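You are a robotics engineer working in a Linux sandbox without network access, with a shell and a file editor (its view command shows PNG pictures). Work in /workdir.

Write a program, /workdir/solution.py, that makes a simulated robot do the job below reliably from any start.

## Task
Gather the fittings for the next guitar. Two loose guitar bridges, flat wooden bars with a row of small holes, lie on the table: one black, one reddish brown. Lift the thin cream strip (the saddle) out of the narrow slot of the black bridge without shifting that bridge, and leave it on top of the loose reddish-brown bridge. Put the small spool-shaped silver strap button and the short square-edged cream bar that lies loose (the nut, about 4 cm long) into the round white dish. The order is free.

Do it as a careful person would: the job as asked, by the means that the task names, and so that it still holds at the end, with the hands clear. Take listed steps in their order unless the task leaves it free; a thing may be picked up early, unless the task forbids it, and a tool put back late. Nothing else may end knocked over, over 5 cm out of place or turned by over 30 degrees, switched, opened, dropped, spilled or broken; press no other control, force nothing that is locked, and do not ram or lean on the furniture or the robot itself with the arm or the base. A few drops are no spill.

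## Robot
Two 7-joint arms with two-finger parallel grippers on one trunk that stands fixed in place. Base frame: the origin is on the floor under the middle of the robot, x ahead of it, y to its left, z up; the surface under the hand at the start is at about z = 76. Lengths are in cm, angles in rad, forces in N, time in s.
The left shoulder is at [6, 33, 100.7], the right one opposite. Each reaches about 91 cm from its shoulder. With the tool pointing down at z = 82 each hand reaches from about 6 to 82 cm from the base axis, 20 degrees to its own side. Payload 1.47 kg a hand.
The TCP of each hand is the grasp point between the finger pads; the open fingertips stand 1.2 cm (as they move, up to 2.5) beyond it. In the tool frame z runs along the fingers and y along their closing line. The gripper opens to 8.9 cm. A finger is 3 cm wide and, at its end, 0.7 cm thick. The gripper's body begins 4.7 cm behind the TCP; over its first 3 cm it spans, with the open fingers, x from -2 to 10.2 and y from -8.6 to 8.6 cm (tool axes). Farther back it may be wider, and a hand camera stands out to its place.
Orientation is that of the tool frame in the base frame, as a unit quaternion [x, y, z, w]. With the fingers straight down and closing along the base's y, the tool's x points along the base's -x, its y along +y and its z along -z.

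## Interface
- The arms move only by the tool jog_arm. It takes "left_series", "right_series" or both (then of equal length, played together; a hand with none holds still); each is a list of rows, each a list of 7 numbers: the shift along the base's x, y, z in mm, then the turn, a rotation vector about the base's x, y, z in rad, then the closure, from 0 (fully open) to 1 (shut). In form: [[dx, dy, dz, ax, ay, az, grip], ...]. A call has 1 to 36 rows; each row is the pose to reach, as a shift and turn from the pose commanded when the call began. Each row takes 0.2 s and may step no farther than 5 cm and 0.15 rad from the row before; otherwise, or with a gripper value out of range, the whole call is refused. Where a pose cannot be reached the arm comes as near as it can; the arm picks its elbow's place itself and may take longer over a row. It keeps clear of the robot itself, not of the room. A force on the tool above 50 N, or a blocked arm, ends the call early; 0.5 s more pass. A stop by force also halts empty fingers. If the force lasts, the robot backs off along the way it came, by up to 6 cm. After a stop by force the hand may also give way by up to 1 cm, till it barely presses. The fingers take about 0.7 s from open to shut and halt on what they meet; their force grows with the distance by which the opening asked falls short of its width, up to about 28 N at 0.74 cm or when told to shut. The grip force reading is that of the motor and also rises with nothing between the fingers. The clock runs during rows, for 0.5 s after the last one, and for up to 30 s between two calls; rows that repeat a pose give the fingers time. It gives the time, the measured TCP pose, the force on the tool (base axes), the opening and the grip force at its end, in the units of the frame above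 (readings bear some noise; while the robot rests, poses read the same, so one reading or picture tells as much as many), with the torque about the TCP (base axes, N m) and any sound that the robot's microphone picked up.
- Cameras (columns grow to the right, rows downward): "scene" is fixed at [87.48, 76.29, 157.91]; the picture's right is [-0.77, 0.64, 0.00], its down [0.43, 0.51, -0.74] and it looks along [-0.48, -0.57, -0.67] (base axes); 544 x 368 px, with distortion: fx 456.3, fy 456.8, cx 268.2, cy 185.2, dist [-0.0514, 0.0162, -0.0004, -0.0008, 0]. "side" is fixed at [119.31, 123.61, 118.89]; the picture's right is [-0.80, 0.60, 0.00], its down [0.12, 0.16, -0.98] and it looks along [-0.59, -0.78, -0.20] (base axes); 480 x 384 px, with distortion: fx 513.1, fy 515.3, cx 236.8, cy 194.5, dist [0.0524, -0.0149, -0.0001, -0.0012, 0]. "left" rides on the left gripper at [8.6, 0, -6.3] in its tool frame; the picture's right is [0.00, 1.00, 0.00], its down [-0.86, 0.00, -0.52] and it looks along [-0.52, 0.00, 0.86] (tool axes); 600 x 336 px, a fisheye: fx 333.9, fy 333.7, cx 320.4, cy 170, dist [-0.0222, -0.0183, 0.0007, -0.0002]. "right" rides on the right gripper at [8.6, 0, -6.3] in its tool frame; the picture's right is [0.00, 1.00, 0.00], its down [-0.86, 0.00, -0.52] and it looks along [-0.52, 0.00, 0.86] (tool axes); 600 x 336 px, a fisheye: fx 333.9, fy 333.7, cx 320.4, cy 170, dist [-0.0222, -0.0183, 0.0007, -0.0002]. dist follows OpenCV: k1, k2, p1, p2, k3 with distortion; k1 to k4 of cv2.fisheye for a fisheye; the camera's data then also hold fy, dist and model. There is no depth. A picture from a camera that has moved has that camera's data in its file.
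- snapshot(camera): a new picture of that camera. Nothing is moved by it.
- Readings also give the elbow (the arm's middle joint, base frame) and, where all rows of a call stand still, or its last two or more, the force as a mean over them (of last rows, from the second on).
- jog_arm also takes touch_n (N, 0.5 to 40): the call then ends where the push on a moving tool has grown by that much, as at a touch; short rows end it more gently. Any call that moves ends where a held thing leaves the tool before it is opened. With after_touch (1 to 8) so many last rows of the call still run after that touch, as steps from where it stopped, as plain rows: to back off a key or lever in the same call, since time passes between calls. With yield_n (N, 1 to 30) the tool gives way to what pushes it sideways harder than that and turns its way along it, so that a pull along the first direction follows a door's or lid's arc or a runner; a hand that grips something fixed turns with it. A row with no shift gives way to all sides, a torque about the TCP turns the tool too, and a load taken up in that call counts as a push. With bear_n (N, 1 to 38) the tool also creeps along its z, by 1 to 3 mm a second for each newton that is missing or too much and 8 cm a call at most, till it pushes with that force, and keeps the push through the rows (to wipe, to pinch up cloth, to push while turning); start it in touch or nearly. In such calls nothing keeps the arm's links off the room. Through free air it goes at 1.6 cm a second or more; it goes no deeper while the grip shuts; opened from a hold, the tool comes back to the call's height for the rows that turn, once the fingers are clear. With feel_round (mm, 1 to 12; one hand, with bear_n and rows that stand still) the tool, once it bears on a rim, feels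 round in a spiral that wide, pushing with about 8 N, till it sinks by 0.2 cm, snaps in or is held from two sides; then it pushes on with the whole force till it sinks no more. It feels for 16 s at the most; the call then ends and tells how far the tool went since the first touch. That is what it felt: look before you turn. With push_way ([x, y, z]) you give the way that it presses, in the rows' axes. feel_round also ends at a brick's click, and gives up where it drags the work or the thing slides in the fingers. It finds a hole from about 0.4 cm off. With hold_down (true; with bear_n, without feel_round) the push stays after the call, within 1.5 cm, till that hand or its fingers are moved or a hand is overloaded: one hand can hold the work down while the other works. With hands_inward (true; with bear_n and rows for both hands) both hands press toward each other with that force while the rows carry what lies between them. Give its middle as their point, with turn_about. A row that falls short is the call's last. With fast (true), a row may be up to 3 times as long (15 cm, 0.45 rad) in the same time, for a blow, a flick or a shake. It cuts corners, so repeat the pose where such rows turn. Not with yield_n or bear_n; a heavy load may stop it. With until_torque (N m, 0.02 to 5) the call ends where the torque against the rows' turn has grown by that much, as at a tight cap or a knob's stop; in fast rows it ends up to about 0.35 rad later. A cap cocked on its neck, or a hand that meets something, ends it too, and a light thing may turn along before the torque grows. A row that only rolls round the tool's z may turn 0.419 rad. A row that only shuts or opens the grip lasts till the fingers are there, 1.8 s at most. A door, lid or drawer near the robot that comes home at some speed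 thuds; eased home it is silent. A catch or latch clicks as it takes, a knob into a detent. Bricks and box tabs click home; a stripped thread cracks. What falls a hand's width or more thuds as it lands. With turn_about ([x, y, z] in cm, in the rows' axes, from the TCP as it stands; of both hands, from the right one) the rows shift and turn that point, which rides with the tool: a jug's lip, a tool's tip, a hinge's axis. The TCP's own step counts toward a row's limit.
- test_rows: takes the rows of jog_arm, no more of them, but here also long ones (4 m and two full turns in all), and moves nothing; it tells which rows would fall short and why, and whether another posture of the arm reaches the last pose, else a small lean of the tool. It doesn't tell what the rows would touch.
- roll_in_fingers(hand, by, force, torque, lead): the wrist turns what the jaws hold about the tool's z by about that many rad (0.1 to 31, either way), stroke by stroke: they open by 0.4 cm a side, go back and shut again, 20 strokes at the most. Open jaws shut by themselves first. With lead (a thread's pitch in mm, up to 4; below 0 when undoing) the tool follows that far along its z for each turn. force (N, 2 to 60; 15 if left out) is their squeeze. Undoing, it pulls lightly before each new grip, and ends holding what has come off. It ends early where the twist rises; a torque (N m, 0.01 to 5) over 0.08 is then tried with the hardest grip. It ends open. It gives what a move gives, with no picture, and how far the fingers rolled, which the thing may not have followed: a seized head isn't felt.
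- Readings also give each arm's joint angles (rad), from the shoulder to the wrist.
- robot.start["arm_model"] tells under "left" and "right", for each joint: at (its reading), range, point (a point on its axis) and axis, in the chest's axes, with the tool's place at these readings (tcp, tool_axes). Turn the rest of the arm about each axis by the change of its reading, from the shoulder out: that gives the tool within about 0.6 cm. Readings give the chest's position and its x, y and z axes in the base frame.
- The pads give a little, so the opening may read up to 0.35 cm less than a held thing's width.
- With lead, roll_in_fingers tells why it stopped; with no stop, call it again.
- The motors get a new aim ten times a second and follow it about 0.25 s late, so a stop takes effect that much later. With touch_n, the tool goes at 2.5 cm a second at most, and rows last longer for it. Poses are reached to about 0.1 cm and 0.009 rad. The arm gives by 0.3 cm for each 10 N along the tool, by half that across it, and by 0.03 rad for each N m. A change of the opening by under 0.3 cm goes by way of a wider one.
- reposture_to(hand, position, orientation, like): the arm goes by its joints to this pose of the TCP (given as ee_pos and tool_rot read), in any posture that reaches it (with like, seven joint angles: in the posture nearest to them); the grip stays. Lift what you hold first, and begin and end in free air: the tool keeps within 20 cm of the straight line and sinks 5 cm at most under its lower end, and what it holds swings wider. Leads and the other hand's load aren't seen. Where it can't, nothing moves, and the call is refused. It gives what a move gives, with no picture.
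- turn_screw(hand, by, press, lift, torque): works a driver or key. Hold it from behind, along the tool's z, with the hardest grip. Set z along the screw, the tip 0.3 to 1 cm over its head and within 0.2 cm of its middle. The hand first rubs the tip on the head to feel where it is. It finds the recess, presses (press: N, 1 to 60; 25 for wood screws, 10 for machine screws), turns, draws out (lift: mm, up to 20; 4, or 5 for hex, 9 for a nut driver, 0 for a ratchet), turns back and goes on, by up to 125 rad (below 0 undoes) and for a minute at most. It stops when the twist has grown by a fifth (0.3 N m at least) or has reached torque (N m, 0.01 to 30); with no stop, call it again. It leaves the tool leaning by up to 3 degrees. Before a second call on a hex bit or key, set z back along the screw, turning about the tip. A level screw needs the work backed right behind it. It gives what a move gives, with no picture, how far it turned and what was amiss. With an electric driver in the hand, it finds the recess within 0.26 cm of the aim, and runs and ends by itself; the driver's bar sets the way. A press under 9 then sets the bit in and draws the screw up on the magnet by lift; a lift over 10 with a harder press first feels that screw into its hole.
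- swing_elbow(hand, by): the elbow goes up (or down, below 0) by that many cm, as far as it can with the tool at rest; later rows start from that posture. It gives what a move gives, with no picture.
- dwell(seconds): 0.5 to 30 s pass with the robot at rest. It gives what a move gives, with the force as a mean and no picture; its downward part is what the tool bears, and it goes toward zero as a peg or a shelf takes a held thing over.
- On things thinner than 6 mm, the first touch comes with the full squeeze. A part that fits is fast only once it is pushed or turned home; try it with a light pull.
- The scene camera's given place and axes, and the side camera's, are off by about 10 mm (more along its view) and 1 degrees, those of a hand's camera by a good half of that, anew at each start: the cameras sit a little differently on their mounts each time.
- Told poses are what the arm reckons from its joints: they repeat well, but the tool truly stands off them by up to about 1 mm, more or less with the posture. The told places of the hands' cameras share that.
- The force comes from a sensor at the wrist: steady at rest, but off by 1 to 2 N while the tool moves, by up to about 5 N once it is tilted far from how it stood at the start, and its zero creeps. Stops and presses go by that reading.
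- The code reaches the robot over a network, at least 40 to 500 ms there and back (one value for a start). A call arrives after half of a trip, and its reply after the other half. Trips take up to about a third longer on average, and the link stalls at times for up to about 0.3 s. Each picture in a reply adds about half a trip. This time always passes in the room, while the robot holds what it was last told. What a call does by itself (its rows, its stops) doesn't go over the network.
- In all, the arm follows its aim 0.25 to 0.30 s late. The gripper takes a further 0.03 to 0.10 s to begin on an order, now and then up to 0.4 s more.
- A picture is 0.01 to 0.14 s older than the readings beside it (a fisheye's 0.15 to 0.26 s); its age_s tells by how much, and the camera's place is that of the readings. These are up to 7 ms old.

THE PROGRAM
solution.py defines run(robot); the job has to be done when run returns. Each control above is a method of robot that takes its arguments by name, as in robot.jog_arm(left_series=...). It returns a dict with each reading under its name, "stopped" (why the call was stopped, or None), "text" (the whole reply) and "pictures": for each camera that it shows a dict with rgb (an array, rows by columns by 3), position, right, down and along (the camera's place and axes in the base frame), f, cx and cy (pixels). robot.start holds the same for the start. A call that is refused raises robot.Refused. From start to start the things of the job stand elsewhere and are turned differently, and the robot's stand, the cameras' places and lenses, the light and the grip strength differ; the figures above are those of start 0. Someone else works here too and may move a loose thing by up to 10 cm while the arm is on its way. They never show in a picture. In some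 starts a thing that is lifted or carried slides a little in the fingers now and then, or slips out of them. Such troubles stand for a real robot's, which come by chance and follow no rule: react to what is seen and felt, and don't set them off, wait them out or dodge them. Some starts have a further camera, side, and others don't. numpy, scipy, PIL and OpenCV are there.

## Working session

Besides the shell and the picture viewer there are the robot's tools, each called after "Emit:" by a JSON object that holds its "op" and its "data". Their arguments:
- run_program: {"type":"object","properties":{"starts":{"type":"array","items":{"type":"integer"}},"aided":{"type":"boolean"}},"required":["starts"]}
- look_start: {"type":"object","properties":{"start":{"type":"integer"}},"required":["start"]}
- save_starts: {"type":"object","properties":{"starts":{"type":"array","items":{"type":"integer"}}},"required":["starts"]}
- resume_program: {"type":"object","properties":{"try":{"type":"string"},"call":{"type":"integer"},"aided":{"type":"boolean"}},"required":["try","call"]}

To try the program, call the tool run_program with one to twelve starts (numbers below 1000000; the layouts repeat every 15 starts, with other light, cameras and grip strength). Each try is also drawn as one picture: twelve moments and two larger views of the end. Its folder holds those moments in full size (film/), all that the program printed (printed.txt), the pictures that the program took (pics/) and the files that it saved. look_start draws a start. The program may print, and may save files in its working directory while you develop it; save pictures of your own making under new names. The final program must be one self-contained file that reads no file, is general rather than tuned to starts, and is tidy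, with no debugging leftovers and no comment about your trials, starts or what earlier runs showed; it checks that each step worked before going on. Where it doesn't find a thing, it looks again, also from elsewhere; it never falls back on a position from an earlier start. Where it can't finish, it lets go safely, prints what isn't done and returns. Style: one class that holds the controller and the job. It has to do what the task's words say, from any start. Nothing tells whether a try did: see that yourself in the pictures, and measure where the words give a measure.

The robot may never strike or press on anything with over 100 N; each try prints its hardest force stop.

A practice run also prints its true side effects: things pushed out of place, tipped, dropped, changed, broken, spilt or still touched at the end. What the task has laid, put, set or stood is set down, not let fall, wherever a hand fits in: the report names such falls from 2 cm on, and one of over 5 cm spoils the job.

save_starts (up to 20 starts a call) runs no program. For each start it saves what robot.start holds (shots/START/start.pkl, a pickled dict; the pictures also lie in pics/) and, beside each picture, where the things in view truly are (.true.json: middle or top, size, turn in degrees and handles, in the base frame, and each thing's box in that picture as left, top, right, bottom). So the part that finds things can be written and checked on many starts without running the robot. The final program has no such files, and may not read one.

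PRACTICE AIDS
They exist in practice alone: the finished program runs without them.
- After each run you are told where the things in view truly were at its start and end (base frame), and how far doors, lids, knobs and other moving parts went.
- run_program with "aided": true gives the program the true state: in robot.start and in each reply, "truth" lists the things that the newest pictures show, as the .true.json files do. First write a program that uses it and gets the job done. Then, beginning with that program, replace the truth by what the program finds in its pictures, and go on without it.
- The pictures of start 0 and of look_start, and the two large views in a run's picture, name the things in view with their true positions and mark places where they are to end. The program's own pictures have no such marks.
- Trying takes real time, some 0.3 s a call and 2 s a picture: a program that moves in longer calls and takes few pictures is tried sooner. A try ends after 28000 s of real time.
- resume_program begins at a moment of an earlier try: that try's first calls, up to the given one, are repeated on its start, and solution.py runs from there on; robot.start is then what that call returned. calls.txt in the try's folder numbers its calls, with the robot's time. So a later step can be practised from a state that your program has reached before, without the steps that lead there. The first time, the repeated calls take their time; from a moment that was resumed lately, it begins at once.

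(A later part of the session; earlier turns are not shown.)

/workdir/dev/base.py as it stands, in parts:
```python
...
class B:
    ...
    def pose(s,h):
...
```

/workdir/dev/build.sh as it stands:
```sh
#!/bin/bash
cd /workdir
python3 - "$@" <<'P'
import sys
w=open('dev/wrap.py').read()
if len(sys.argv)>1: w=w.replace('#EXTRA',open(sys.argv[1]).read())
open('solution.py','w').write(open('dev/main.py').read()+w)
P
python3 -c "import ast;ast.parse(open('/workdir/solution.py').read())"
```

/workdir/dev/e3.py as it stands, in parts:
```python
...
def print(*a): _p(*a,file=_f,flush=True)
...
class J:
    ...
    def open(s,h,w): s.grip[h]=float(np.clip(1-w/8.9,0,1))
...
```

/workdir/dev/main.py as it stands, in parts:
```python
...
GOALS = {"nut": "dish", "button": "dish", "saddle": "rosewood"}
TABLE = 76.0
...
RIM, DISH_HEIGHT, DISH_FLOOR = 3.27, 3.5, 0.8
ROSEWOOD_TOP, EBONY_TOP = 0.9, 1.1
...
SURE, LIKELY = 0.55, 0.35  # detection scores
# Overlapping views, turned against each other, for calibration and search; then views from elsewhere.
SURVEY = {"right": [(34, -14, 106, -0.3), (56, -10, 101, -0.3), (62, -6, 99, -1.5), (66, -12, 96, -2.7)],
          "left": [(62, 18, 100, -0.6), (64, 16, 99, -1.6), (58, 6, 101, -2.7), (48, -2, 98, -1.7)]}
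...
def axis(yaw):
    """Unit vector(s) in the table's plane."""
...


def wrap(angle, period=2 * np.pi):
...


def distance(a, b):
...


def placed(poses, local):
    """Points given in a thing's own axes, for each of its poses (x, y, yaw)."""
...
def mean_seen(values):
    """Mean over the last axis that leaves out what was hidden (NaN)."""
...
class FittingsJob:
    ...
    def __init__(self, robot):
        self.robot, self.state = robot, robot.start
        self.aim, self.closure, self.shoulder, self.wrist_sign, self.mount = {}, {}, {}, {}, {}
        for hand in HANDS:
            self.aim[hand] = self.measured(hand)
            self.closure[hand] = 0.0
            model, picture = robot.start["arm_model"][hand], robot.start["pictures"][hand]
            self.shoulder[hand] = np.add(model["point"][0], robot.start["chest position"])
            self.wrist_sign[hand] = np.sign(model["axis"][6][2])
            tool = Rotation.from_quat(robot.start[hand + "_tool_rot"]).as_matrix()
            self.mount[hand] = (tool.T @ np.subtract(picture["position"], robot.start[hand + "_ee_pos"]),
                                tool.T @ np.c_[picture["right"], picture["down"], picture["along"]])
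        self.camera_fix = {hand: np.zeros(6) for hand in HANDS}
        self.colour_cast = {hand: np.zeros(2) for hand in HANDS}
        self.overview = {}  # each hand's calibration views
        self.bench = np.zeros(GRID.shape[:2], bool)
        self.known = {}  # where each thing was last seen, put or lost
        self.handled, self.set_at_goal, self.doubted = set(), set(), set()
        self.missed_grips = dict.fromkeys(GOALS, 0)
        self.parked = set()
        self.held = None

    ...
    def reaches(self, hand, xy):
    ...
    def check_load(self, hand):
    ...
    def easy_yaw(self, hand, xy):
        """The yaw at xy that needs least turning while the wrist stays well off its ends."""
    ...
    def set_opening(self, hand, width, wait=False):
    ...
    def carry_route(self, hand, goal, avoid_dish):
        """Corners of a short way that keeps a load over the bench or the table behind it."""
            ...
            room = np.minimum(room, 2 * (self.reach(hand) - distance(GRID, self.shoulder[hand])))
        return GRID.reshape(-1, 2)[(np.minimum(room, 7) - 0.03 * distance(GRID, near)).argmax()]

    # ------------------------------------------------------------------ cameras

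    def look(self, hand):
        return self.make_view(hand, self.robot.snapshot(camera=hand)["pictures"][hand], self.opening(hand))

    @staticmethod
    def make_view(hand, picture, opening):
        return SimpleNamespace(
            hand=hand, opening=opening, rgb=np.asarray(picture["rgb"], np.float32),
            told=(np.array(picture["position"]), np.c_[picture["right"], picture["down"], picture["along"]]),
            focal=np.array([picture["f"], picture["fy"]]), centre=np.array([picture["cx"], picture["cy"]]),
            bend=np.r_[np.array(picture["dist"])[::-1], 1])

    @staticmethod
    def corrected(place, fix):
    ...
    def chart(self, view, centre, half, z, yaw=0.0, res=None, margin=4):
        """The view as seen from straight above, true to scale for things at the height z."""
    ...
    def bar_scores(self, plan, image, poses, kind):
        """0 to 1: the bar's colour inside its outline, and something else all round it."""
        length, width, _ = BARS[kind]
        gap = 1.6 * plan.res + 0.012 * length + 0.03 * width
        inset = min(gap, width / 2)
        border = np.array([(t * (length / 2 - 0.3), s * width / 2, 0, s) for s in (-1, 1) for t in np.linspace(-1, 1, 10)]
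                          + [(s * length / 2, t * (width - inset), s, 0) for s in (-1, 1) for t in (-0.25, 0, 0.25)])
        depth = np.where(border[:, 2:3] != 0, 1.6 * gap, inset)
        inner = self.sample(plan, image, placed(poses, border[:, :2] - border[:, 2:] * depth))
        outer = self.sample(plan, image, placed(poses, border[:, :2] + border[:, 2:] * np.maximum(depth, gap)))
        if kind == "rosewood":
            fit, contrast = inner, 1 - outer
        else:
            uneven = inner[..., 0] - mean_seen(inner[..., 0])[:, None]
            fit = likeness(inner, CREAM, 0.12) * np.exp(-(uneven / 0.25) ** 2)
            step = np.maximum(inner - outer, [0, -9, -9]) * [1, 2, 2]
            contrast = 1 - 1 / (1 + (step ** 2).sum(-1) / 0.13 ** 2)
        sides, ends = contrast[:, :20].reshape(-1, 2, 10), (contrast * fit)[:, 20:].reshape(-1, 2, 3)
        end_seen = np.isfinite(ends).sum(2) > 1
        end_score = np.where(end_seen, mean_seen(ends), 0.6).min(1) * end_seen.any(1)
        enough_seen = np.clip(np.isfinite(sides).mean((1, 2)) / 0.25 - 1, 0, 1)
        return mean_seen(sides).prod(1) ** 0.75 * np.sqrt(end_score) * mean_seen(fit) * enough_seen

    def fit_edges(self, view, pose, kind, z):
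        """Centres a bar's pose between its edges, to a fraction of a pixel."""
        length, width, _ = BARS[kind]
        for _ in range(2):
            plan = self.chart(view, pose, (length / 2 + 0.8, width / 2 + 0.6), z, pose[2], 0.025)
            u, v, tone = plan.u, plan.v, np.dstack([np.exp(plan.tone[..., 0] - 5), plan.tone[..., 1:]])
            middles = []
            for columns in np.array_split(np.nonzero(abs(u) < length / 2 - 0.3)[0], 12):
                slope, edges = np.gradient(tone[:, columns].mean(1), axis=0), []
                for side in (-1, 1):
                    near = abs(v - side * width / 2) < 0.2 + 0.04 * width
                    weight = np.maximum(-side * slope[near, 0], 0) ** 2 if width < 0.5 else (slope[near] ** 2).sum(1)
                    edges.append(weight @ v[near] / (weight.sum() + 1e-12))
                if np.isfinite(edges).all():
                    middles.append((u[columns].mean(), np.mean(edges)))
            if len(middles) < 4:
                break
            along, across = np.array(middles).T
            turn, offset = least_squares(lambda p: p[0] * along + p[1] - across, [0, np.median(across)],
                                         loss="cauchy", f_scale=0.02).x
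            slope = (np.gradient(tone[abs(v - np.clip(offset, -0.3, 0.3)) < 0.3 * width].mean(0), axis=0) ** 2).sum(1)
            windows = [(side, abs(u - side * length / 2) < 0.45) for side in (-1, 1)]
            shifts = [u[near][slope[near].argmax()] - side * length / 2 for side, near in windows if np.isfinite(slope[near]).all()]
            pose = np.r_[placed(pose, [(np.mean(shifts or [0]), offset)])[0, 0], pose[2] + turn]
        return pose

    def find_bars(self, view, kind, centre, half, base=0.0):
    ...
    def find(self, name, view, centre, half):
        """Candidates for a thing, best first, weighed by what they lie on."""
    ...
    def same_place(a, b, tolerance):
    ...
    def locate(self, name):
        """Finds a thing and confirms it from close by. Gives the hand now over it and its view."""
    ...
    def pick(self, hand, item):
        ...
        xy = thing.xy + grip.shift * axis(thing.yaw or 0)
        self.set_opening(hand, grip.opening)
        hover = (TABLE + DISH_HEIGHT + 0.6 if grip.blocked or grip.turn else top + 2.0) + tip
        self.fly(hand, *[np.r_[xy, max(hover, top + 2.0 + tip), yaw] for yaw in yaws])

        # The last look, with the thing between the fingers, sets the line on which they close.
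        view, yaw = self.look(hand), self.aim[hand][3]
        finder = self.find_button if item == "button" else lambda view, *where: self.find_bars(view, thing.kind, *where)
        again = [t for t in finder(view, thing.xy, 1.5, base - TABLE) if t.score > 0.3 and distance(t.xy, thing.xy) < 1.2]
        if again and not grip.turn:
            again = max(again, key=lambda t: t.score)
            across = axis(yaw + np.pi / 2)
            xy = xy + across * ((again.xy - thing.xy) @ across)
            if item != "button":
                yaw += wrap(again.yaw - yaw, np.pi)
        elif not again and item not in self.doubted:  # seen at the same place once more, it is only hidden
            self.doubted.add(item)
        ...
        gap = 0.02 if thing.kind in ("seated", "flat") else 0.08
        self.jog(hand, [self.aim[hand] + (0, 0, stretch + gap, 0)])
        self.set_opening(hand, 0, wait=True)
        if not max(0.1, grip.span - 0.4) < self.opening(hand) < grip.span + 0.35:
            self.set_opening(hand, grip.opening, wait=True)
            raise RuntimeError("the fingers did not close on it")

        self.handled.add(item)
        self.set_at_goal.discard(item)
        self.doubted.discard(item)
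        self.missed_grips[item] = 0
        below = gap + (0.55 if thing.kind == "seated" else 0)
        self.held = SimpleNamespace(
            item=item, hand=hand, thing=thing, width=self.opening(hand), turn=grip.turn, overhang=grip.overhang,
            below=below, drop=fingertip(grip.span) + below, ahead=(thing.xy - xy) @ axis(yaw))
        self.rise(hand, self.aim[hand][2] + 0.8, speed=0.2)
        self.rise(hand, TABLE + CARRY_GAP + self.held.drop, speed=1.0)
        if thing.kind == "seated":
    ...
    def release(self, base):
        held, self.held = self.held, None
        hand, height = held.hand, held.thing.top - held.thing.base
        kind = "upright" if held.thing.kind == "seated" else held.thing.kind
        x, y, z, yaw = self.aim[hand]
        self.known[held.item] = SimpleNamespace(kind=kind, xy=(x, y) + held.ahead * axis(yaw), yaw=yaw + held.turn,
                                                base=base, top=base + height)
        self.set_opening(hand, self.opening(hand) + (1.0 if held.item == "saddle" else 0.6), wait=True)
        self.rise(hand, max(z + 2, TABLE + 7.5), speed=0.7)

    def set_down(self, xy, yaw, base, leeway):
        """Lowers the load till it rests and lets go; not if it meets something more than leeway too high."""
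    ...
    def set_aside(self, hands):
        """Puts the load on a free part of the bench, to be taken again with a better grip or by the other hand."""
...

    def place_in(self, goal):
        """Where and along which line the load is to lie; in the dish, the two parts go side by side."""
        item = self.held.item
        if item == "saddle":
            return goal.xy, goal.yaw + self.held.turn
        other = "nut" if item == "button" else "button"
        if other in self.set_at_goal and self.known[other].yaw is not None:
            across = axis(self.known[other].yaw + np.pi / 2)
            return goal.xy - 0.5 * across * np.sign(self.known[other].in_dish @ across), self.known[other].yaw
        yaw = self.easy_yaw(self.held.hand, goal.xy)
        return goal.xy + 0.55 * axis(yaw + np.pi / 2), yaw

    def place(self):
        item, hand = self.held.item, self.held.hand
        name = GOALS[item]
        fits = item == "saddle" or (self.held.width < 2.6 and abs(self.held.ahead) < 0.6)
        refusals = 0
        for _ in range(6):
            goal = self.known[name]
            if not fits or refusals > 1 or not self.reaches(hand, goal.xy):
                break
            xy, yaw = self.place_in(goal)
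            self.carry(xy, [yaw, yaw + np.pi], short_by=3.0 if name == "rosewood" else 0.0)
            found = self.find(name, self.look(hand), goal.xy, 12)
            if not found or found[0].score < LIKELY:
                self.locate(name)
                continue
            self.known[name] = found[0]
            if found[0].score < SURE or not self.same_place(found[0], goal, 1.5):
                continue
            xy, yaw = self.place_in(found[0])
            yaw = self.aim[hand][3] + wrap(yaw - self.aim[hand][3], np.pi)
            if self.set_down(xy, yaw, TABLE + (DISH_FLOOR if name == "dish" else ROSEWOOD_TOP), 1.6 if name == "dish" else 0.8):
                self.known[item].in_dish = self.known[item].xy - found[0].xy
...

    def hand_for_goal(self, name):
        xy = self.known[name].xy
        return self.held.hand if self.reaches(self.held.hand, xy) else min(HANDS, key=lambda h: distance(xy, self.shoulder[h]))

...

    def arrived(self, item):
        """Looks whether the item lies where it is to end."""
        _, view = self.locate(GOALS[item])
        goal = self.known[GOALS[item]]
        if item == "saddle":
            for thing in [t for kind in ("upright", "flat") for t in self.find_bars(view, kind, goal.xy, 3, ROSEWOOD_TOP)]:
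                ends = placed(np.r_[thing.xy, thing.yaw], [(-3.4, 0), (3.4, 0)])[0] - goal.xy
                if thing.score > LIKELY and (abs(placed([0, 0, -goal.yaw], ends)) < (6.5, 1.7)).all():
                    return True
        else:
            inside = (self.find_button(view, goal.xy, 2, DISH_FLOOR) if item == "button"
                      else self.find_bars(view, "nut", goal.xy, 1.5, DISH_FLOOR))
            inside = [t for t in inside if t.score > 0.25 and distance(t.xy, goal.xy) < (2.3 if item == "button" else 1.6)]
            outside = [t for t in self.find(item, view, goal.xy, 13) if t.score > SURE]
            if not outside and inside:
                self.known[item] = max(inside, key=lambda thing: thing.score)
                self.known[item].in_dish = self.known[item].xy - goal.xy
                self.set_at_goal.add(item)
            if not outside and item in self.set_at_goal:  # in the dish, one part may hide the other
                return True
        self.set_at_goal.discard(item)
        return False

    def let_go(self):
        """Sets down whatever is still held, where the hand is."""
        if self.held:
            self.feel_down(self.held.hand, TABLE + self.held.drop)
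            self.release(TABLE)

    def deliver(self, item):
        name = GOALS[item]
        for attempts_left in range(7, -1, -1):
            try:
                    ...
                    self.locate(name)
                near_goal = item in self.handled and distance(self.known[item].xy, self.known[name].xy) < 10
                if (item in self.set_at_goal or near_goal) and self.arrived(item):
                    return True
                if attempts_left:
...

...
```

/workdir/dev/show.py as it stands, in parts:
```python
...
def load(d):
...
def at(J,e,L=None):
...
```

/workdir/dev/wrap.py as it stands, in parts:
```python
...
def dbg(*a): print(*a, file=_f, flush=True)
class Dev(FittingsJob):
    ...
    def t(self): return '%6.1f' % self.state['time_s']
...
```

```bash
cd /workdir; python3 - <<'E'
s=open('dev/main.py').read()
def rep(a,b):
    global s
    assert s.count(a)==1,(s.count(a),a)
    s=s.replace(a,b)
def between(a,b,new):
    global s
    i=s.index(a); j=s.index(b,i); s=s[:i]+new+s[j:]
rep('''    @staticmethod
    def spool_shape''','''    def dish_contents(self, view, dish):
        """The parts on the dish's smooth grey floor, each with the direction to the free side of it."""
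        plan = self.chart(view, dish.xy, RIM, TABLE + DISH_FLOOR + 0.7, res=0.05)
        radius = np.where(plan.seen, distance(plan.xy, dish.xy), np.inf)
        tone, contents = np.nan_to_num(plan.tone), {}
        warmth = cv2.GaussianBlur(tone[..., 1:].sum(2), (0, 0), 1.5)
        cream = ndimage.binary_opening((radius < 2.6) & (warmth > np.percentile(warmth[radius < 2.4], 40) + 0.06), iterations=4)
        if cream.sum() * plan.res ** 2 > 1.8:
            offsets = plan.xy[cream] - dish.xy
            across = np.linalg.eigh(np.cov(offsets.T))[1][:, 0]
            contents["nut"] = across * (-1 if offsets.mean(0) @ across > 0 else 1)
        glints = cv2.morphologyEx(tone[..., 0], cv2.MORPH_TOPHAT, np.ones((9, 9)))
        glints = cv2.GaussianBlur(glints * ((radius < 2.3) & ~ndimage.binary_dilation(cream, iterations=5)), (0, 0), 10)
        if glints.max() > 0.04:
            contents["button"] = dish.xy - plan.xy.reshape(-1, 2)[glints.argmax()]
        return {item: np.arctan2(way[1], way[0]) for item, way in contents.items()}

    @staticmethod
    def spool_shape''')
between('    def place_in','    def hand_for_goal','''    def place_in(self, goal):
        """Where and along which line the load is to lie; in the dish, the two parts go side by side."""
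        if self.held.item == "saddle":
            return goal.xy, goal.yaw + self.held.turn
        side = next(iter(self.in_dish.values()), self.easy_yaw(self.held.hand, goal.xy) + np.pi / 2)
        return goal.xy + (0.5 if self.held.item == "nut" else 0.3) * axis(side), side - np.pi / 2

    def place(self):
        item, hand = self.held.item, self.held.hand
        name = GOALS[item]
        base, leeway = (TABLE + DISH_FLOOR, 1.7) if name == "dish" else (TABLE + ROSEWOOD_TOP, 0.8)
        fits = item == "saddle" or (self.held.width < 2.6 and abs(self.held.ahead) < 0.6)
        refusals, sighting = 0, None
        for _ in range(8):
            goal = self.known[name]
            if not fits or refusals > 1 or not self.reaches(hand, goal.xy):
                break
            xy, yaw = self.place_in(goal)
            self.carry(xy, [yaw, yaw + np.pi], short_by=3.0 if name == "rosewood" else 0.0)
            found = self.find(name, self.look(hand), goal.xy, 12)
            if not found or found[0].score < LIKELY:
                self.locate(name)
                continue
            at_rest = sighting and self.same_place(found[0], sighting, 0.5)  # two looks in a row agree
            self.known[name] = sighting = found[0]
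            if at_rest and sighting.score > SURE:
                xy, yaw = self.place_in(sighting)
                if self.set_down(xy, self.aim[hand][3] + wrap(yaw - self.aim[hand][3], np.pi), base, leeway):
                    return
                refusals += 1
        self.set_aside({hand, self.hand_for_goal(name)})

''')
between('    def arrived','    def let_go','''    def arrived(self, item):
        """Looks whether the item lies where it is to end."""
        _, view = self.locate(GOALS[item])
        goal = self.known[GOALS[item]]
        if GOALS[item] == "dish":
            self.in_dish = self.dish_contents(view, goal)
            return item in self.in_dish
        for thing in [t for kind in ("upright", "flat") for t in self.find_bars(view, kind, goal.xy, 3, ROSEWOOD_TOP)]:
            ends = placed(np.r_[thing.xy, thing.yaw], [(-3.4, 0), (3.4, 0)])[0] - goal.xy
            if thing.score > SURE and (abs(placed([0, 0, -goal.yaw], ends)) < (6.5, 1.7)).all():
                return True
        return False

''')
rep('''                near_goal = item in self.handled and distance(self.known[item].xy, self.known[name].xy) < 10
                if (item in self.set_at_goal or near_goal) and self.arrived(item):
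''','''                if item in self.handled and self.arrived(item):
''')
rep("        self.set_at_goal.discard(item)\n","")
rep("self.handled, self.set_at_goal, self.doubted = set(), set(), set()","self.in_dish = {}\n        self.handled, self.doubted = set(), set()")
rep("(1.0 if held.item == \"saddle\" else 0.6)","(1.0 if held.item == \"saddle\" else 0.45)")
rep("distance(t.xy, thing.xy) < 1.2]","distance(t.xy, thing.xy) < 0.7]")
rep("(34, -14, 106, -0.3)","(30, -12, 106, 0.0)")
open('dev/main.py','w').write(s)
E
cat > dev/x_drop.py <<'E'
class Dev(Dev):
    """drops each item once on its way"""
    dropped=set()
    def carry(self, xy, yaws, short_by=0.0):
        h=self.held
        if h.item not in self.dropped:
            self.dropped.add(h.item)
            rng=np.random.default_rng(int(self.robot.start['right_ee_pos'][0]*100+self.robot.start['pictures']['right']['f']*100)+len(self.dropped))
            z=self.aim[h.hand][2]
            pts=np.array([self.aim[h.hand][:2],*self.carry_route(h.hand,xy,GOALS[h.item]!='dish'),xy])
            g=np.r_[0,np.cumsum(distance(pts[1:],pts[:-1]))]; t=rng.uniform(0.0,0.9)*g[-1]
            p=np.array([np.interp(t,g,pts[:,0]),np.interp(t,g,pts[:,1])])
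            super().carry(p,[self.aim[h.hand][3]-rng.uniform(0,0.6)])
            self.held=None; self.set_opening(h.hand,h.width+0.6,wait=True); self.set_opening(h.hand,0,wait=True); self.held=h
            dbg(self.t(),'DROPPED',h.item,self.aim[h.hand])
            self.check_load(h.hand)
        super().carry(xy,yaws,short_by)
E
dev/build.sh; cat > dev/sum.py <<'E'
import sys,glob,re
for d in sorted(glob.glob('runs/'+sys.argv[1]+'*'),key=lambda d:int(d.split('start')[1])):
    L=open(d+'/dev.txt').read().splitlines()
    print(d[5:],'looks',sum(' look ' in l for l in L),L[-1][:8], open(d+'/printed.txt').read().strip().replace('\n',' / ')[:400])
    for l in L:
        if re.search('FAIL|REPOST|ASIDE|DROPPED',l) or ('CALIB' in l and ('None' in l or max(abs(float(x)) for x in l.rsplit('[',1)[1][:-1].split())>0.15)): print('    ',l[:200])
E
```

```text
(no output)
```

Emit:
{"op": "run_program", "data": {"starts": [7,23,24,25,26,27,29], "aided": true}}

```text
start 7: the program ran to its end; ended at 211 s after 118 calls; force stops 0; side effects: none; picture: runs/008_start7/film.png
truly, at the start (base frame, cm): bone saddle middle [69.2, 15.3, 77.1], turned -33.0 degrees; rosewood bridge middle [47.4, 3.6, 76.4], turned -2.0 degrees; strap button middle [50.0, -6.5, 76.7], turned -28.0 degrees; glue dish middle [58.4, -34.0, 77.7], turned -20.0 degrees; bone nut middle [42.9, -7.7, 76.3], turned -142.0 degrees; ebony bridge middle [68.9, 14.7, 76.7], turned -33.0 degrees; notebook cover middle [64.0, 57.9, 77.0], turned to -0.0 degrees (shut 0.0, open 170.0); black notebook middle [64.0, 57.9, 76.5], turned 8.0 degrees
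truly, at the end (base frame, cm): bone saddle middle [47.5, 3.7, 77.3], turned 178.0 degrees; rosewood bridge middle [47.4, 3.6, 76.4], turned -2.0 degrees; strap button middle [58.4, -33.4, 77.5], turned 3.0 degrees; glue dish middle [58.4, -34.0, 77.7], turned -20.0 degrees; bone nut middle [58.5, -35.0, 77.1], turned -175.0 degrees; ebony bridge middle [68.9, 14.8, 76.7], turned -33.0 degrees; glue brush middle [63.5, -54.0, 76.8], turned 92.0 degrees; notebook cover middle [64.0, 57.9, 77.0], turned to -0.0 degrees (shut 0.0, open 170.0); black notebook middle [64.0, 57.9, 76.5], turned 8.0 degrees
truly, parts that move: notebook cover turns from 0 (shut) to 170 (open) degrees: -0 at the start, -0 to -0 on the way, -0 at the end
All three fittings are in place.

start 23: the program ran to its end; ended at 230 s after 123 calls; force stops 0; side effects: none; picture: runs/008_start23/film.png
truly, at the start (base frame, cm): bone saddle middle [69.2, 15.3, 77.1], turned -33.0 degrees; rosewood bridge middle [52.8, -16.6, 76.4], turned -159.0 degrees; strap button middle [45.4, -24.1, 76.7], turned -143.0 degrees; glue dish middle [53.0, -28.5, 77.7], turned -87.0 degrees; bone nut middle [50.1, -6.5, 76.3], turned 41.0 degrees; ebony bridge middle [68.9, 14.7, 76.7], turned -33.0 degrees; notebook cover middle [64.0, 57.9, 77.0], turned to -0.0 degrees (shut 0.0, open 170.0); black notebook middle [64.0, 57.9, 76.5], turned 8.0 degrees; glue brush middle [63.5, -54.0, 76.8], turned 92.0 degrees
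truly, at the end (base frame, cm): bone saddle middle [52.6, -16.9, 77.3], turned -160.0 degrees; rosewood bridge middle [52.8, -16.6, 76.4], turned -159.0 degrees; strap button middle [53.4, -28.2, 77.5], turned -163.0 degrees; glue dish middle [53.1, -28.4, 77.7], turned -86.0 degrees; bone nut middle [53.5, -29.4, 77.1], turned 17.0 degrees; ebony bridge middle [68.9, 14.8, 76.7], turned -33.0 degrees; glue brush middle [63.5, -54.0, 76.8], turned 92.0 degrees; notebook cover middle [64.0, 57.9, 77.0], turned to -0.0 degrees (shut 0.0, open 170.0); black notebook middle [64.0, 57.9, 76.5], turned 8.0 degrees
truly, parts that move: notebook cover turns from 0 (shut) to 170 (open) degrees: -0 at the start, -0 to -0 on the way, -0 at the end
All three fittings are in place.

start 24: the program ran to its end; ended at 225 s after 118 calls; force stops 0; side effects: none; picture: runs/008_start24/film.png
truly, at the start (base frame, cm): bone saddle middle [74.2, 20.3, 77.1], turned -33.0 degrees; rosewood bridge middle [48.1, -2.6, 76.4], turned -9.0 degrees; strap button middle [50.3, -15.8, 76.7], turned 26.0 degrees; glue dish middle [46.4, -25.3, 77.7], turned 23.0 degrees; bone nut middle [33.5, -16.9, 76.3], turned 78.0 degrees; ebony bridge middle [73.9, 19.7, 76.7], turned -33.0 degrees; notebook cover middle [69.0, 62.9, 77.0], turned to -0.0 degrees (shut 0.0, open 170.0); black notebook middle [69.0, 62.9, 76.5], turned 8.0 degrees
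truly, at the end (base frame, cm): bone saddle middle [48.1, -2.7, 77.3], turned 172.0 degrees; rosewood bridge middle [48.1, -2.6, 76.4], turned -9.0 degrees; strap button middle [46.4, -25.3, 77.5], turned 62.0 degrees; glue dish middle [46.6, -25.4, 77.7], turned 22.0 degrees; bone nut middle [47.7, -26.0, 77.1], turned 65.0 degrees; ebony bridge middle [73.9, 19.7, 76.7], turned -33.0 degrees; glue brush middle [68.5, -49.0, 76.8], turned 92.0 degrees; notebook cover middle [69.0, 62.9, 77.0], turned to -0.0 degrees (shut 0.0, open 170.0)
truly, parts that move: notebook cover turns from 0 (shut) to 170 (open) degrees: -0 at the start, -0 to -0 on the way, -0 at the end
All three fittings are in place.

start 25: the program ran to its end; ended at 193 s after 118 calls; force stops 0; side effects: none; picture: runs/008_start25/film.png
truly, at the start (base frame, cm): bone saddle middle [69.2, 10.3, 77.1], turned -33.0 degrees; rosewood bridge middle [43.7, -2.9, 76.4], turned -17.0 degrees; strap button middle [40.9, -29.3, 76.7], turned -110.0 degrees; glue dish middle [50.2, -23.6, 77.7], turned -57.0 degrees; bone nut middle [41.6, -15.7, 76.3], turned -158.0 degrees; ebony bridge middle [68.9, 9.7, 76.7], turned -33.0 degrees; notebook cover middle [64.0, 52.9, 77.0], turned to -0.0 degrees (shut 0.0, open 170.0); black notebook middle [64.0, 52.9, 76.5], turned 8.0 degrees; paper note middle [64.8, -1.7, 76.2], its own corners [[62.8, -7.1, 76.0], [69.9, -4.2, 76.1], [66.7, 3.6, 76.3], [59.6, 0.8, 76.0]], 100% lying open; glue brush middle [63.5, -59.0, 76.8], turned 92.0 degrees
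truly, at the end (base frame, cm): bone saddle middle [43.9, -2.9, 77.3], turned 164.0 degrees; rosewood bridge middle [43.7, -2.9, 76.4], turned -16.0 degrees; strap button middle [50.3, -23.3, 77.5], turned -171.0 degrees; glue dish middle [50.2, -23.6, 77.7], turned -57.0 degrees; bone nut middle [50.4, -24.6, 77.1], turned -169.0 degrees; ebony bridge middle [68.8, 9.7, 76.7], turned -33.0 degrees; notebook cover middle [64.0, 52.9, 77.0], turned to -0.0 degrees (shut 0.0, open 170.0); black notebook middle [64.0, 52.9, 76.5], turned 8.0 degrees; glue brush middle [63.5, -59.0, 76.8], turned 92.0 degrees
truly, parts that move: notebook cover turns from 0 (shut) to 170 (open) degrees: -0 at the start, -0 to -0 on the way, -0 at the end
All three fittings are in place.

start 26: the program ran to its end; ended at 184 s after 122 calls; force stops 0; side effects: none; picture: runs/008_start26/film.png
truly, at the start (base frame, cm): bone saddle middle [69.2, 20.3, 77.1], turned -33.0 degrees; rosewood bridge middle [50.1, -5.7, 76.4], turned -62.0 degrees; strap button middle [30.2, -6.8, 76.7], turned -118.0 degrees; glue dish middle [43.7, -25.1, 77.7], turned 75.0 degrees; bone nut middle [48.4, -33.5, 76.3], turned -11.0 degrees; ebony bridge middle [68.9, 19.7, 76.7], turned -33.0 degrees; notebook cover middle [64.0, 62.9, 77.0], turned to -0.0 degrees (shut 0.0, open 170.0); black notebook middle [64.0, 62.9, 76.5], turned 8.0 degrees
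truly, at the end (base frame, cm): bone saddle middle [50.1, -5.8, 77.3], turned 118.0 degrees; rosewood bridge middle [50.1, -5.7, 76.4], turned -62.0 degrees; strap button middle [44.1, -25.0, 77.5], turned -176.0 degrees; glue dish middle [43.8, -25.3, 77.7], turned 74.0 degrees; bone nut middle [43.9, -26.2, 77.1], turned 3.0 degrees; ebony bridge middle [68.9, 19.7, 76.7], turned -33.0 degrees; glue brush middle [63.5, -49.0, 76.8], turned 92.0 degrees; notebook cover middle [64.0, 62.9, 77.0], turned to -0.0 degrees (shut 0.0, open 170.0); black notebook middle [64.0, 62.9, 76.5], turned 8.0 degrees; moisture meter middle [67.1, -68.5, 77.1], turned 75.0 degrees
truly, parts that move: notebook cover turns from 0 (shut) to 170 (open) degrees: -0 at the start, -0 to -0 on the way, -0 at the end; moisture meter key slides from 0 (shut) to 2 (open) mm: -0 at the start, -0 to -0 on the way, -0 at the end
All three fittings are in place.

start 27: the program ran to its end; ended at 212 s after 125 calls; force stops 0; side effects: none; picture: runs/008_start27/film.png
truly, at the start (base frame, cm): bone saddle middle [69.2, 10.3, 77.1], turned -33.0 degrees; rosewood bridge middle [31.6, -6.6, 76.4], turned -76.0 degrees; strap button middle [46.6, -11.0, 76.7], turned -128.0 degrees; glue dish middle [54.4, -28.5, 77.7], turned -68.0 degrees; bone nut middle [34.4, -37.7, 76.3], turned -53.0 degrees; ebony bridge middle [68.9, 9.7, 76.7], turned -33.0 degrees; glue brush middle [63.5, -59.0, 76.8], turned 92.0 degrees; paper note middle [64.8, -1.7, 76.2], its own corners [[62.8, -7.1, 76.0], [69.9, -4.2, 76.1], [66.7, 3.6, 76.3], [59.6, 0.8, 76.0]], 100% lying open; pebble middle [70.1, -0.3, 76.9], turned 50.0 degrees; bridge pin middle [74.0, -0.3, 76.6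], turned 25.0 degrees; pebble middle [76.8, 1.9, 76.9], turned 0.0 degrees
truly, at the end (base frame, cm): bone saddle middle [31.7, -6.6, 77.3], turned 104.0 degrees; rosewood bridge middle [31.6, -6.6, 76.4], turned -76.0 degrees; strap button middle [54.8, -28.3, 77.5], turned 144.0 degrees; glue dish middle [54.3, -28.8, 77.7], turned -70.0 degrees; bone nut middle [53.5, -29.9, 77.1], turned -33.0 degrees; ebony bridge middle [68.9, 9.7, 76.7], turned -33.0 degrees; notebook cover middle [64.0, 52.9, 77.0], turned to -0.0 degrees (shut 0.0, open 170.0); black notebook middle [64.0, 52.9, 76.5], turned 8.0 degrees; glue brush middle [63.5, -59.0, 76.8], turned 92.0 degrees
truly, parts that move: notebook cover turns from 0 (shut) to 170 (open) degrees: -0 at the start, -0 to -0 on the way, -0 at the end
All three fittings are in place.

start 29: the program ran to its end; ended at 183 s after 118 calls; force stops 0; side effects: none; picture: runs/008_start29/film.png
truly, at the start (base frame, cm): bone saddle middle [69.2, 15.3, 77.1], turned -33.0 degrees; rosewood bridge middle [53.3, -20.2, 76.4], turned -146.0 degrees; strap button middle [45.5, -0.6, 76.7], turned -109.0 degrees; glue dish middle [30.5, -24.9, 77.7], turned 55.0 degrees; bone nut middle [40.3, -30.1, 76.3], turned -110.0 degrees; ebony bridge middle [68.9, 14.7, 76.7], turned -33.0 degrees; notebook cover middle [64.0, 57.9, 77.0], turned to -0.0 degrees (shut 0.0, open 170.0); black notebook middle [64.0, 57.9, 76.5], turned 8.0 degrees
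truly, at the end (base frame, cm): bone saddle middle [52.5, -20.8, 77.3], turned -147.0 degrees; rosewood bridge middle [53.3, -20.2, 76.4], turned -146.0 degrees; strap button middle [30.3, -25.1, 77.5], turned -94.0 degrees; glue dish middle [30.7, -25.0, 77.7], turned 55.0 degrees; bone nut middle [31.6, -25.3, 77.1], turned -96.0 degrees; ebony bridge middle [68.8, 14.7, 76.7], turned -33.0 degrees; glue brush middle [63.5, -54.0, 76.8], turned 92.0 degrees; notebook cover middle [64.0, 57.9, 77.0], turned to -0.0 degrees (shut 0.0, open 170.0); black notebook middle [64.0, 57.9, 76.5], turned 8.0 degrees
truly, parts that move: notebook cover turns from 0 (shut) to 170 (open) degrees: -0 at the start, -0 to -0 on the way, -0 at the end
All three fittings are in place.
```

```bash
cd /workdir; python3 dev/sum.py 008; grep -E "TRUTH bone saddle|rosewood (1[5-9]|2[0-9]) |touch set|bars (seated|upright)" runs/008_start29/dev.txt | cut -c1-140; for s in 23 26 27; do echo $s; grep -E " look " runs/008_start$s/dev.txt | awk '{printf "%s ", $4}'; echo; done
```

```text
008_start7 looks 26  210.7 E All three fittings are in place.
008_start23 looks 27  229.5 E All three fittings are in place.
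008_start24 looks 26  224.5 E All three fittings are in place.
      147.7 CALIB left [ 0.1   0.23 -0.3   0.02  0.19 -0.2 ] [50, 53, 11, 68, 28, 70, 74, 58, 16, 66, 30, 87] [0.   0.04 0.19]
008_start25 looks 26  192.5 E All three fittings are in place.
008_start26 looks 27  183.9 E All three fittings are in place.
008_start27 looks 27  211.9 E All three fittings are in place.
       34.5 CALIB right [-0.19 -0.49  0.66 -0.43  0.48 -0.13] [6, 17, 47, 10, 78, 30, 18, 17, 85, 17, 88, 65] [0.   0.06 0.36]
008_start29 looks 26  182.6 E All three fittings are in place.
  58.9 touch set_down [ 31.04 -25.13  79.41  -1.67] off 0.03
  92.6 touch set_down [ 30.53 -25.08  79.9   -1.65] off 0.5
         bars seated seated 0.89 [69.21 15.23] err(+0.05,-0.05,-0.4) | seated 0.40 [74.36 15.79] err(+4.06,+3.22,-47.8)
 144.1    TRUTH bone saddle [69.2, 15.3, 77.1] -33.0 -> [69.1, 15.2, 81.0] -33.0 5
 150.1    TRUTH bone saddle [69.1, 15.2, 81.0] -33.0 -> [55.9, -18.3, 80.9] -145.0 5
         find rosewood 21 rosewood 0.77 [ 52.4  -20.79] err(+1.07,-0.01,-0.2)
 151.8    TRUTH bone saddle [55.9, -18.3, 80.9] -145.0 -> [55.0, -19.2, 80.9] -146.0 4
         find rosewood 22 rosewood 0.77 [ 52.4  -20.75] err(+1.05,-0.04,-0.5) | rosewood 0.63 [ 61.04 -15.02] err(-9.32,+0.04,-0.4)
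 158.3 touch set_down [ 52.4  -20.75  79.88  -2.56] off -0.06
 163.2    TRUTH bone saddle [55.0, -19.2, 80.9] -146.0 -> [52.5, -20.8, 77.3] -147.0 0
         find rosewood 23 rosewood 0.77 [ 53.38 -20.  ] err(-0.18,-0.13,-0.3)
         bars upright upright 0.96 [ 52.38 -20.77] err(+0.09,-0.09,0.4) | upright 0.19 [ 58.89 -22.96] err(-4.18,+5.29,57.2)
23
survey survey survey survey look_closely pick place place look_closely look_closely pick place place look_closely survey survey survey survey look_closely pick pick place place place look_closely look_closely look_closely 
26
survey survey survey survey look_closely pick place place look_closely look_closely pick place place look_closely survey survey survey survey look_closely pick pick place place place look_closely look_closely look_closely 
27
survey survey survey survey look_closely pick place place look_closely look_closely pick place place look_closely survey survey survey survey look_closely pick pick place place place look_closely look_closely look_closely 
```

```bash
cd /workdir; grep -h -E "find rosewood (2[0-9]) " runs/008_start2[367]/dev.txt | cut -c1-150; python3 dev/show.py 008_start29 21 22 008_start23 21 22 008_start27 21 22
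```

```text
         find rosewood 21 rosewood 0.77 [ 52.96 -16.7 ] err(-0.12,+0.15,-0.6)
         find rosewood 22 rosewood 0.77 [ 52.19 -16.91] err(+0.68,+0.07,-1.3) | rosewood 0.44 [ 62.69 -13.02] err(-10.51,+0.20,-0.3)
         find rosewood 23 rosewood 0.77 [ 52.34 -16.92] err(+0.54,+0.14,-0.6)
         find rosewood 24 rosewood 1.00 [ 52.99 -16.69] err(-0.15,+0.15,-0.1)
         find rosewood 21 rosewood 0.77 [49.74 -5.23] err(-0.58,-0.10,0.4)
         find rosewood 22 rosewood 0.77 [50.06 -5.74] err(+0.02,-0.05,0.2)
         find rosewood 23 rosewood 0.77 [50.1  -5.78] err(+0.07,-0.04,0.3)
         find rosewood 24 rosewood 0.99 [50.12 -5.79] err(+0.09,-0.02,0.1)
         find rosewood 21 rosewood 0.77 [31.55 -5.68] err(-0.90,+0.18,0.1)
         find rosewood 22 rosewood 0.77 [31.7 -6.5] err(-0.08,+0.12,0.2)
         find rosewood 23 rosewood 0.77 [31.71 -6.55] err(-0.02,+0.12,0.4)
         find rosewood 24 rosewood 1.00 [31.7  -6.62] err(+0.05,+0.09,0.4)
```

View /tmp/m.png

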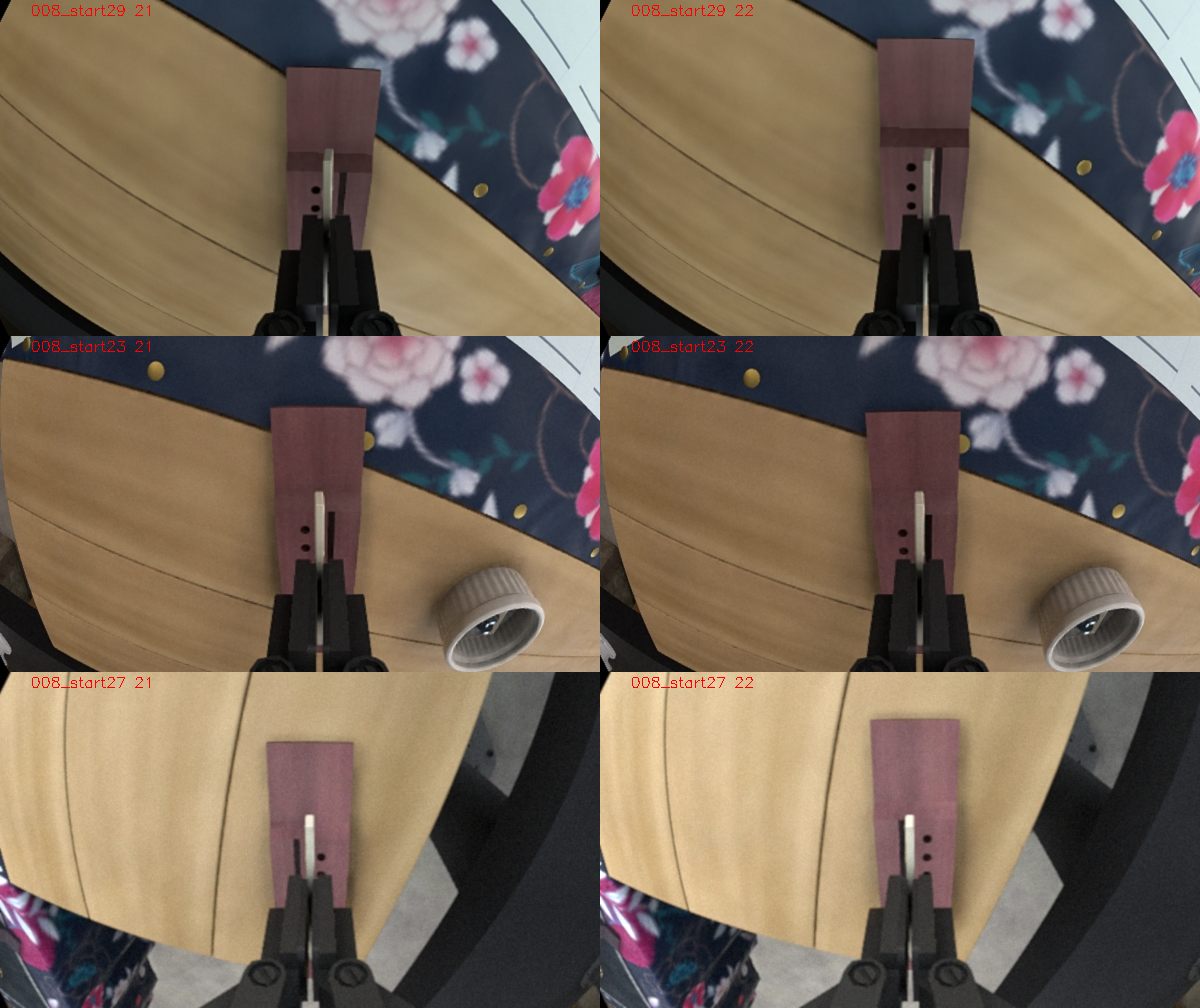

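```bash
cd /workdir; python3 - <<'E'
s=open('dev/main.py').read()
def rep(a,b):
    global s
    assert s.count(a)==1,(s.count(a),a)
    s=s.replace(a,b)
rep("fit, contrast = inner, 1 - outer","fit, contrast = inner, inner * (1 - outer)")
rep("end_score = np.where(end_seen, mean_seen(ends), 0.6).min(1) * end_seen.any(1)","end_score = np.where(end_seen, mean_seen(ends), 1).min(1) * np.array([0, 0.7, 1])[end_seen.sum(1)]")
rep("(length / 2 + 0.8, width / 2 + 0.6), z, pose[2], 0.025)","(0.55 * length + 0.6, width / 2 + 0.6), z, pose[2], 0.025)")
rep("abs(u - side * length / 2) < 0.45)","abs(u - side * length / 2) < 0.25 + 0.05 * length)")
open('dev/main.py','w').write(s)
E
cat > dev/t16.py <<'E'
from show import *
import glob
name,tags=sys.argv[1],sys.argv[2].split(',')
N={'nut': 'bone nut', 'saddle': 'bone saddle', 'rosewood': 'rosewood bridge', 'dish': 'glue dish', 'button': 'strap button'}[name]
for d in sorted(glob.glob('runs/'+sys.argv[3]+'*')):
    J,L=load(d); o=[]
    for e in L:
        t=e['truth'].get(N)
        if e['tag'] in tags and t and distance(t['centre'],e['tcp'])<4.5 and t['centre'][2]<78 and (e['hand']=='left')==(name in('saddle','rosewood')):
            v=at(J,e,L); F=J.find(name,v,t['centre'],13); a=np.radians(t['yaw'])
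            if not F: o.append('--'); continue
            f=F[0]; dd=f.xy-t['centre'][:2]; bad=[g.score for g in F if distance(g.xy,t['centre'])>2]
            o.append('%.2f(%+.2f,%+.2f)/%.2f'%(f.score,dd@axis(a),dd@axis(a+np.pi/2),max(bad,default=0)))
    print(d[5:],*o)
E
python3 dev/t16.py rosewood place,look_closely 00[78]; dev/build.sh dev/x_drop.py
```

```text
007_start16 0.84(-0.31,+0.08)/0.00 1.00(-0.35,+0.10)/0.00
007_start17 0.84(-0.13,-0.30)/0.00 1.00(-0.20,-0.25)/0.00
007_start18 0.84(-0.06,-0.08)/0.00 0.95(+0.14,-0.05)/0.00
007_start19 0.84(-0.44,+0.16)/0.00 1.00(-0.17,+0.14)/0.00
007_start20 0.84(-0.11,-0.10)/0.00 0.96(-0.32,-0.08)/0.00
007_start21 0.84(-0.15,+0.16)/0.00 0.84(-0.29,+0.18)/0.00
007_start22 0.84(+0.06,+0.14)/0.00 1.00(+0.26,+0.11)/0.00
007_start28 0.67(-0.04,+0.16)/0.00 0.89(+0.24,+0.10)/0.00
008_start23 0.84(-0.13,+0.16)/0.00 0.84(-0.11,+0.11)/0.00 0.84(-0.08,+0.14)/0.00 1.00(-0.24,+0.15)/0.00
008_start24 0.84(-0.02,-0.10)/0.00 0.84(-0.06,-0.11)/0.00 1.00(+0.22,-0.09)/0.00
008_start25 0.84(+0.14,+0.08)/0.00 0.84(+0.13,+0.06)/0.00 1.00(+0.17,+0.07)/0.00
008_start26 0.84(+0.01,-0.09)/0.00 0.84(+0.02,-0.05)/0.00 0.84(+0.06,-0.04)/0.00 0.97(+0.23,-0.02)/0.00
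008_start27 0.67(-0.07,+0.17)/0.00 0.84(-0.07,+0.12)/0.00 0.67(-0.02,+0.12)/0.00 1.00(+0.05,+0.09)/0.00
008_start29 0.67(+0.03,-0.01)/0.00 0.84(+0.08,-0.04)/0.00 0.84(-0.16,-0.13)/0.00
008_start7 0.84(+0.07,+0.10)/0.00 0.84(+0.08,+0.11)/0.00 1.00(+0.11,+0.10)/0.00
```

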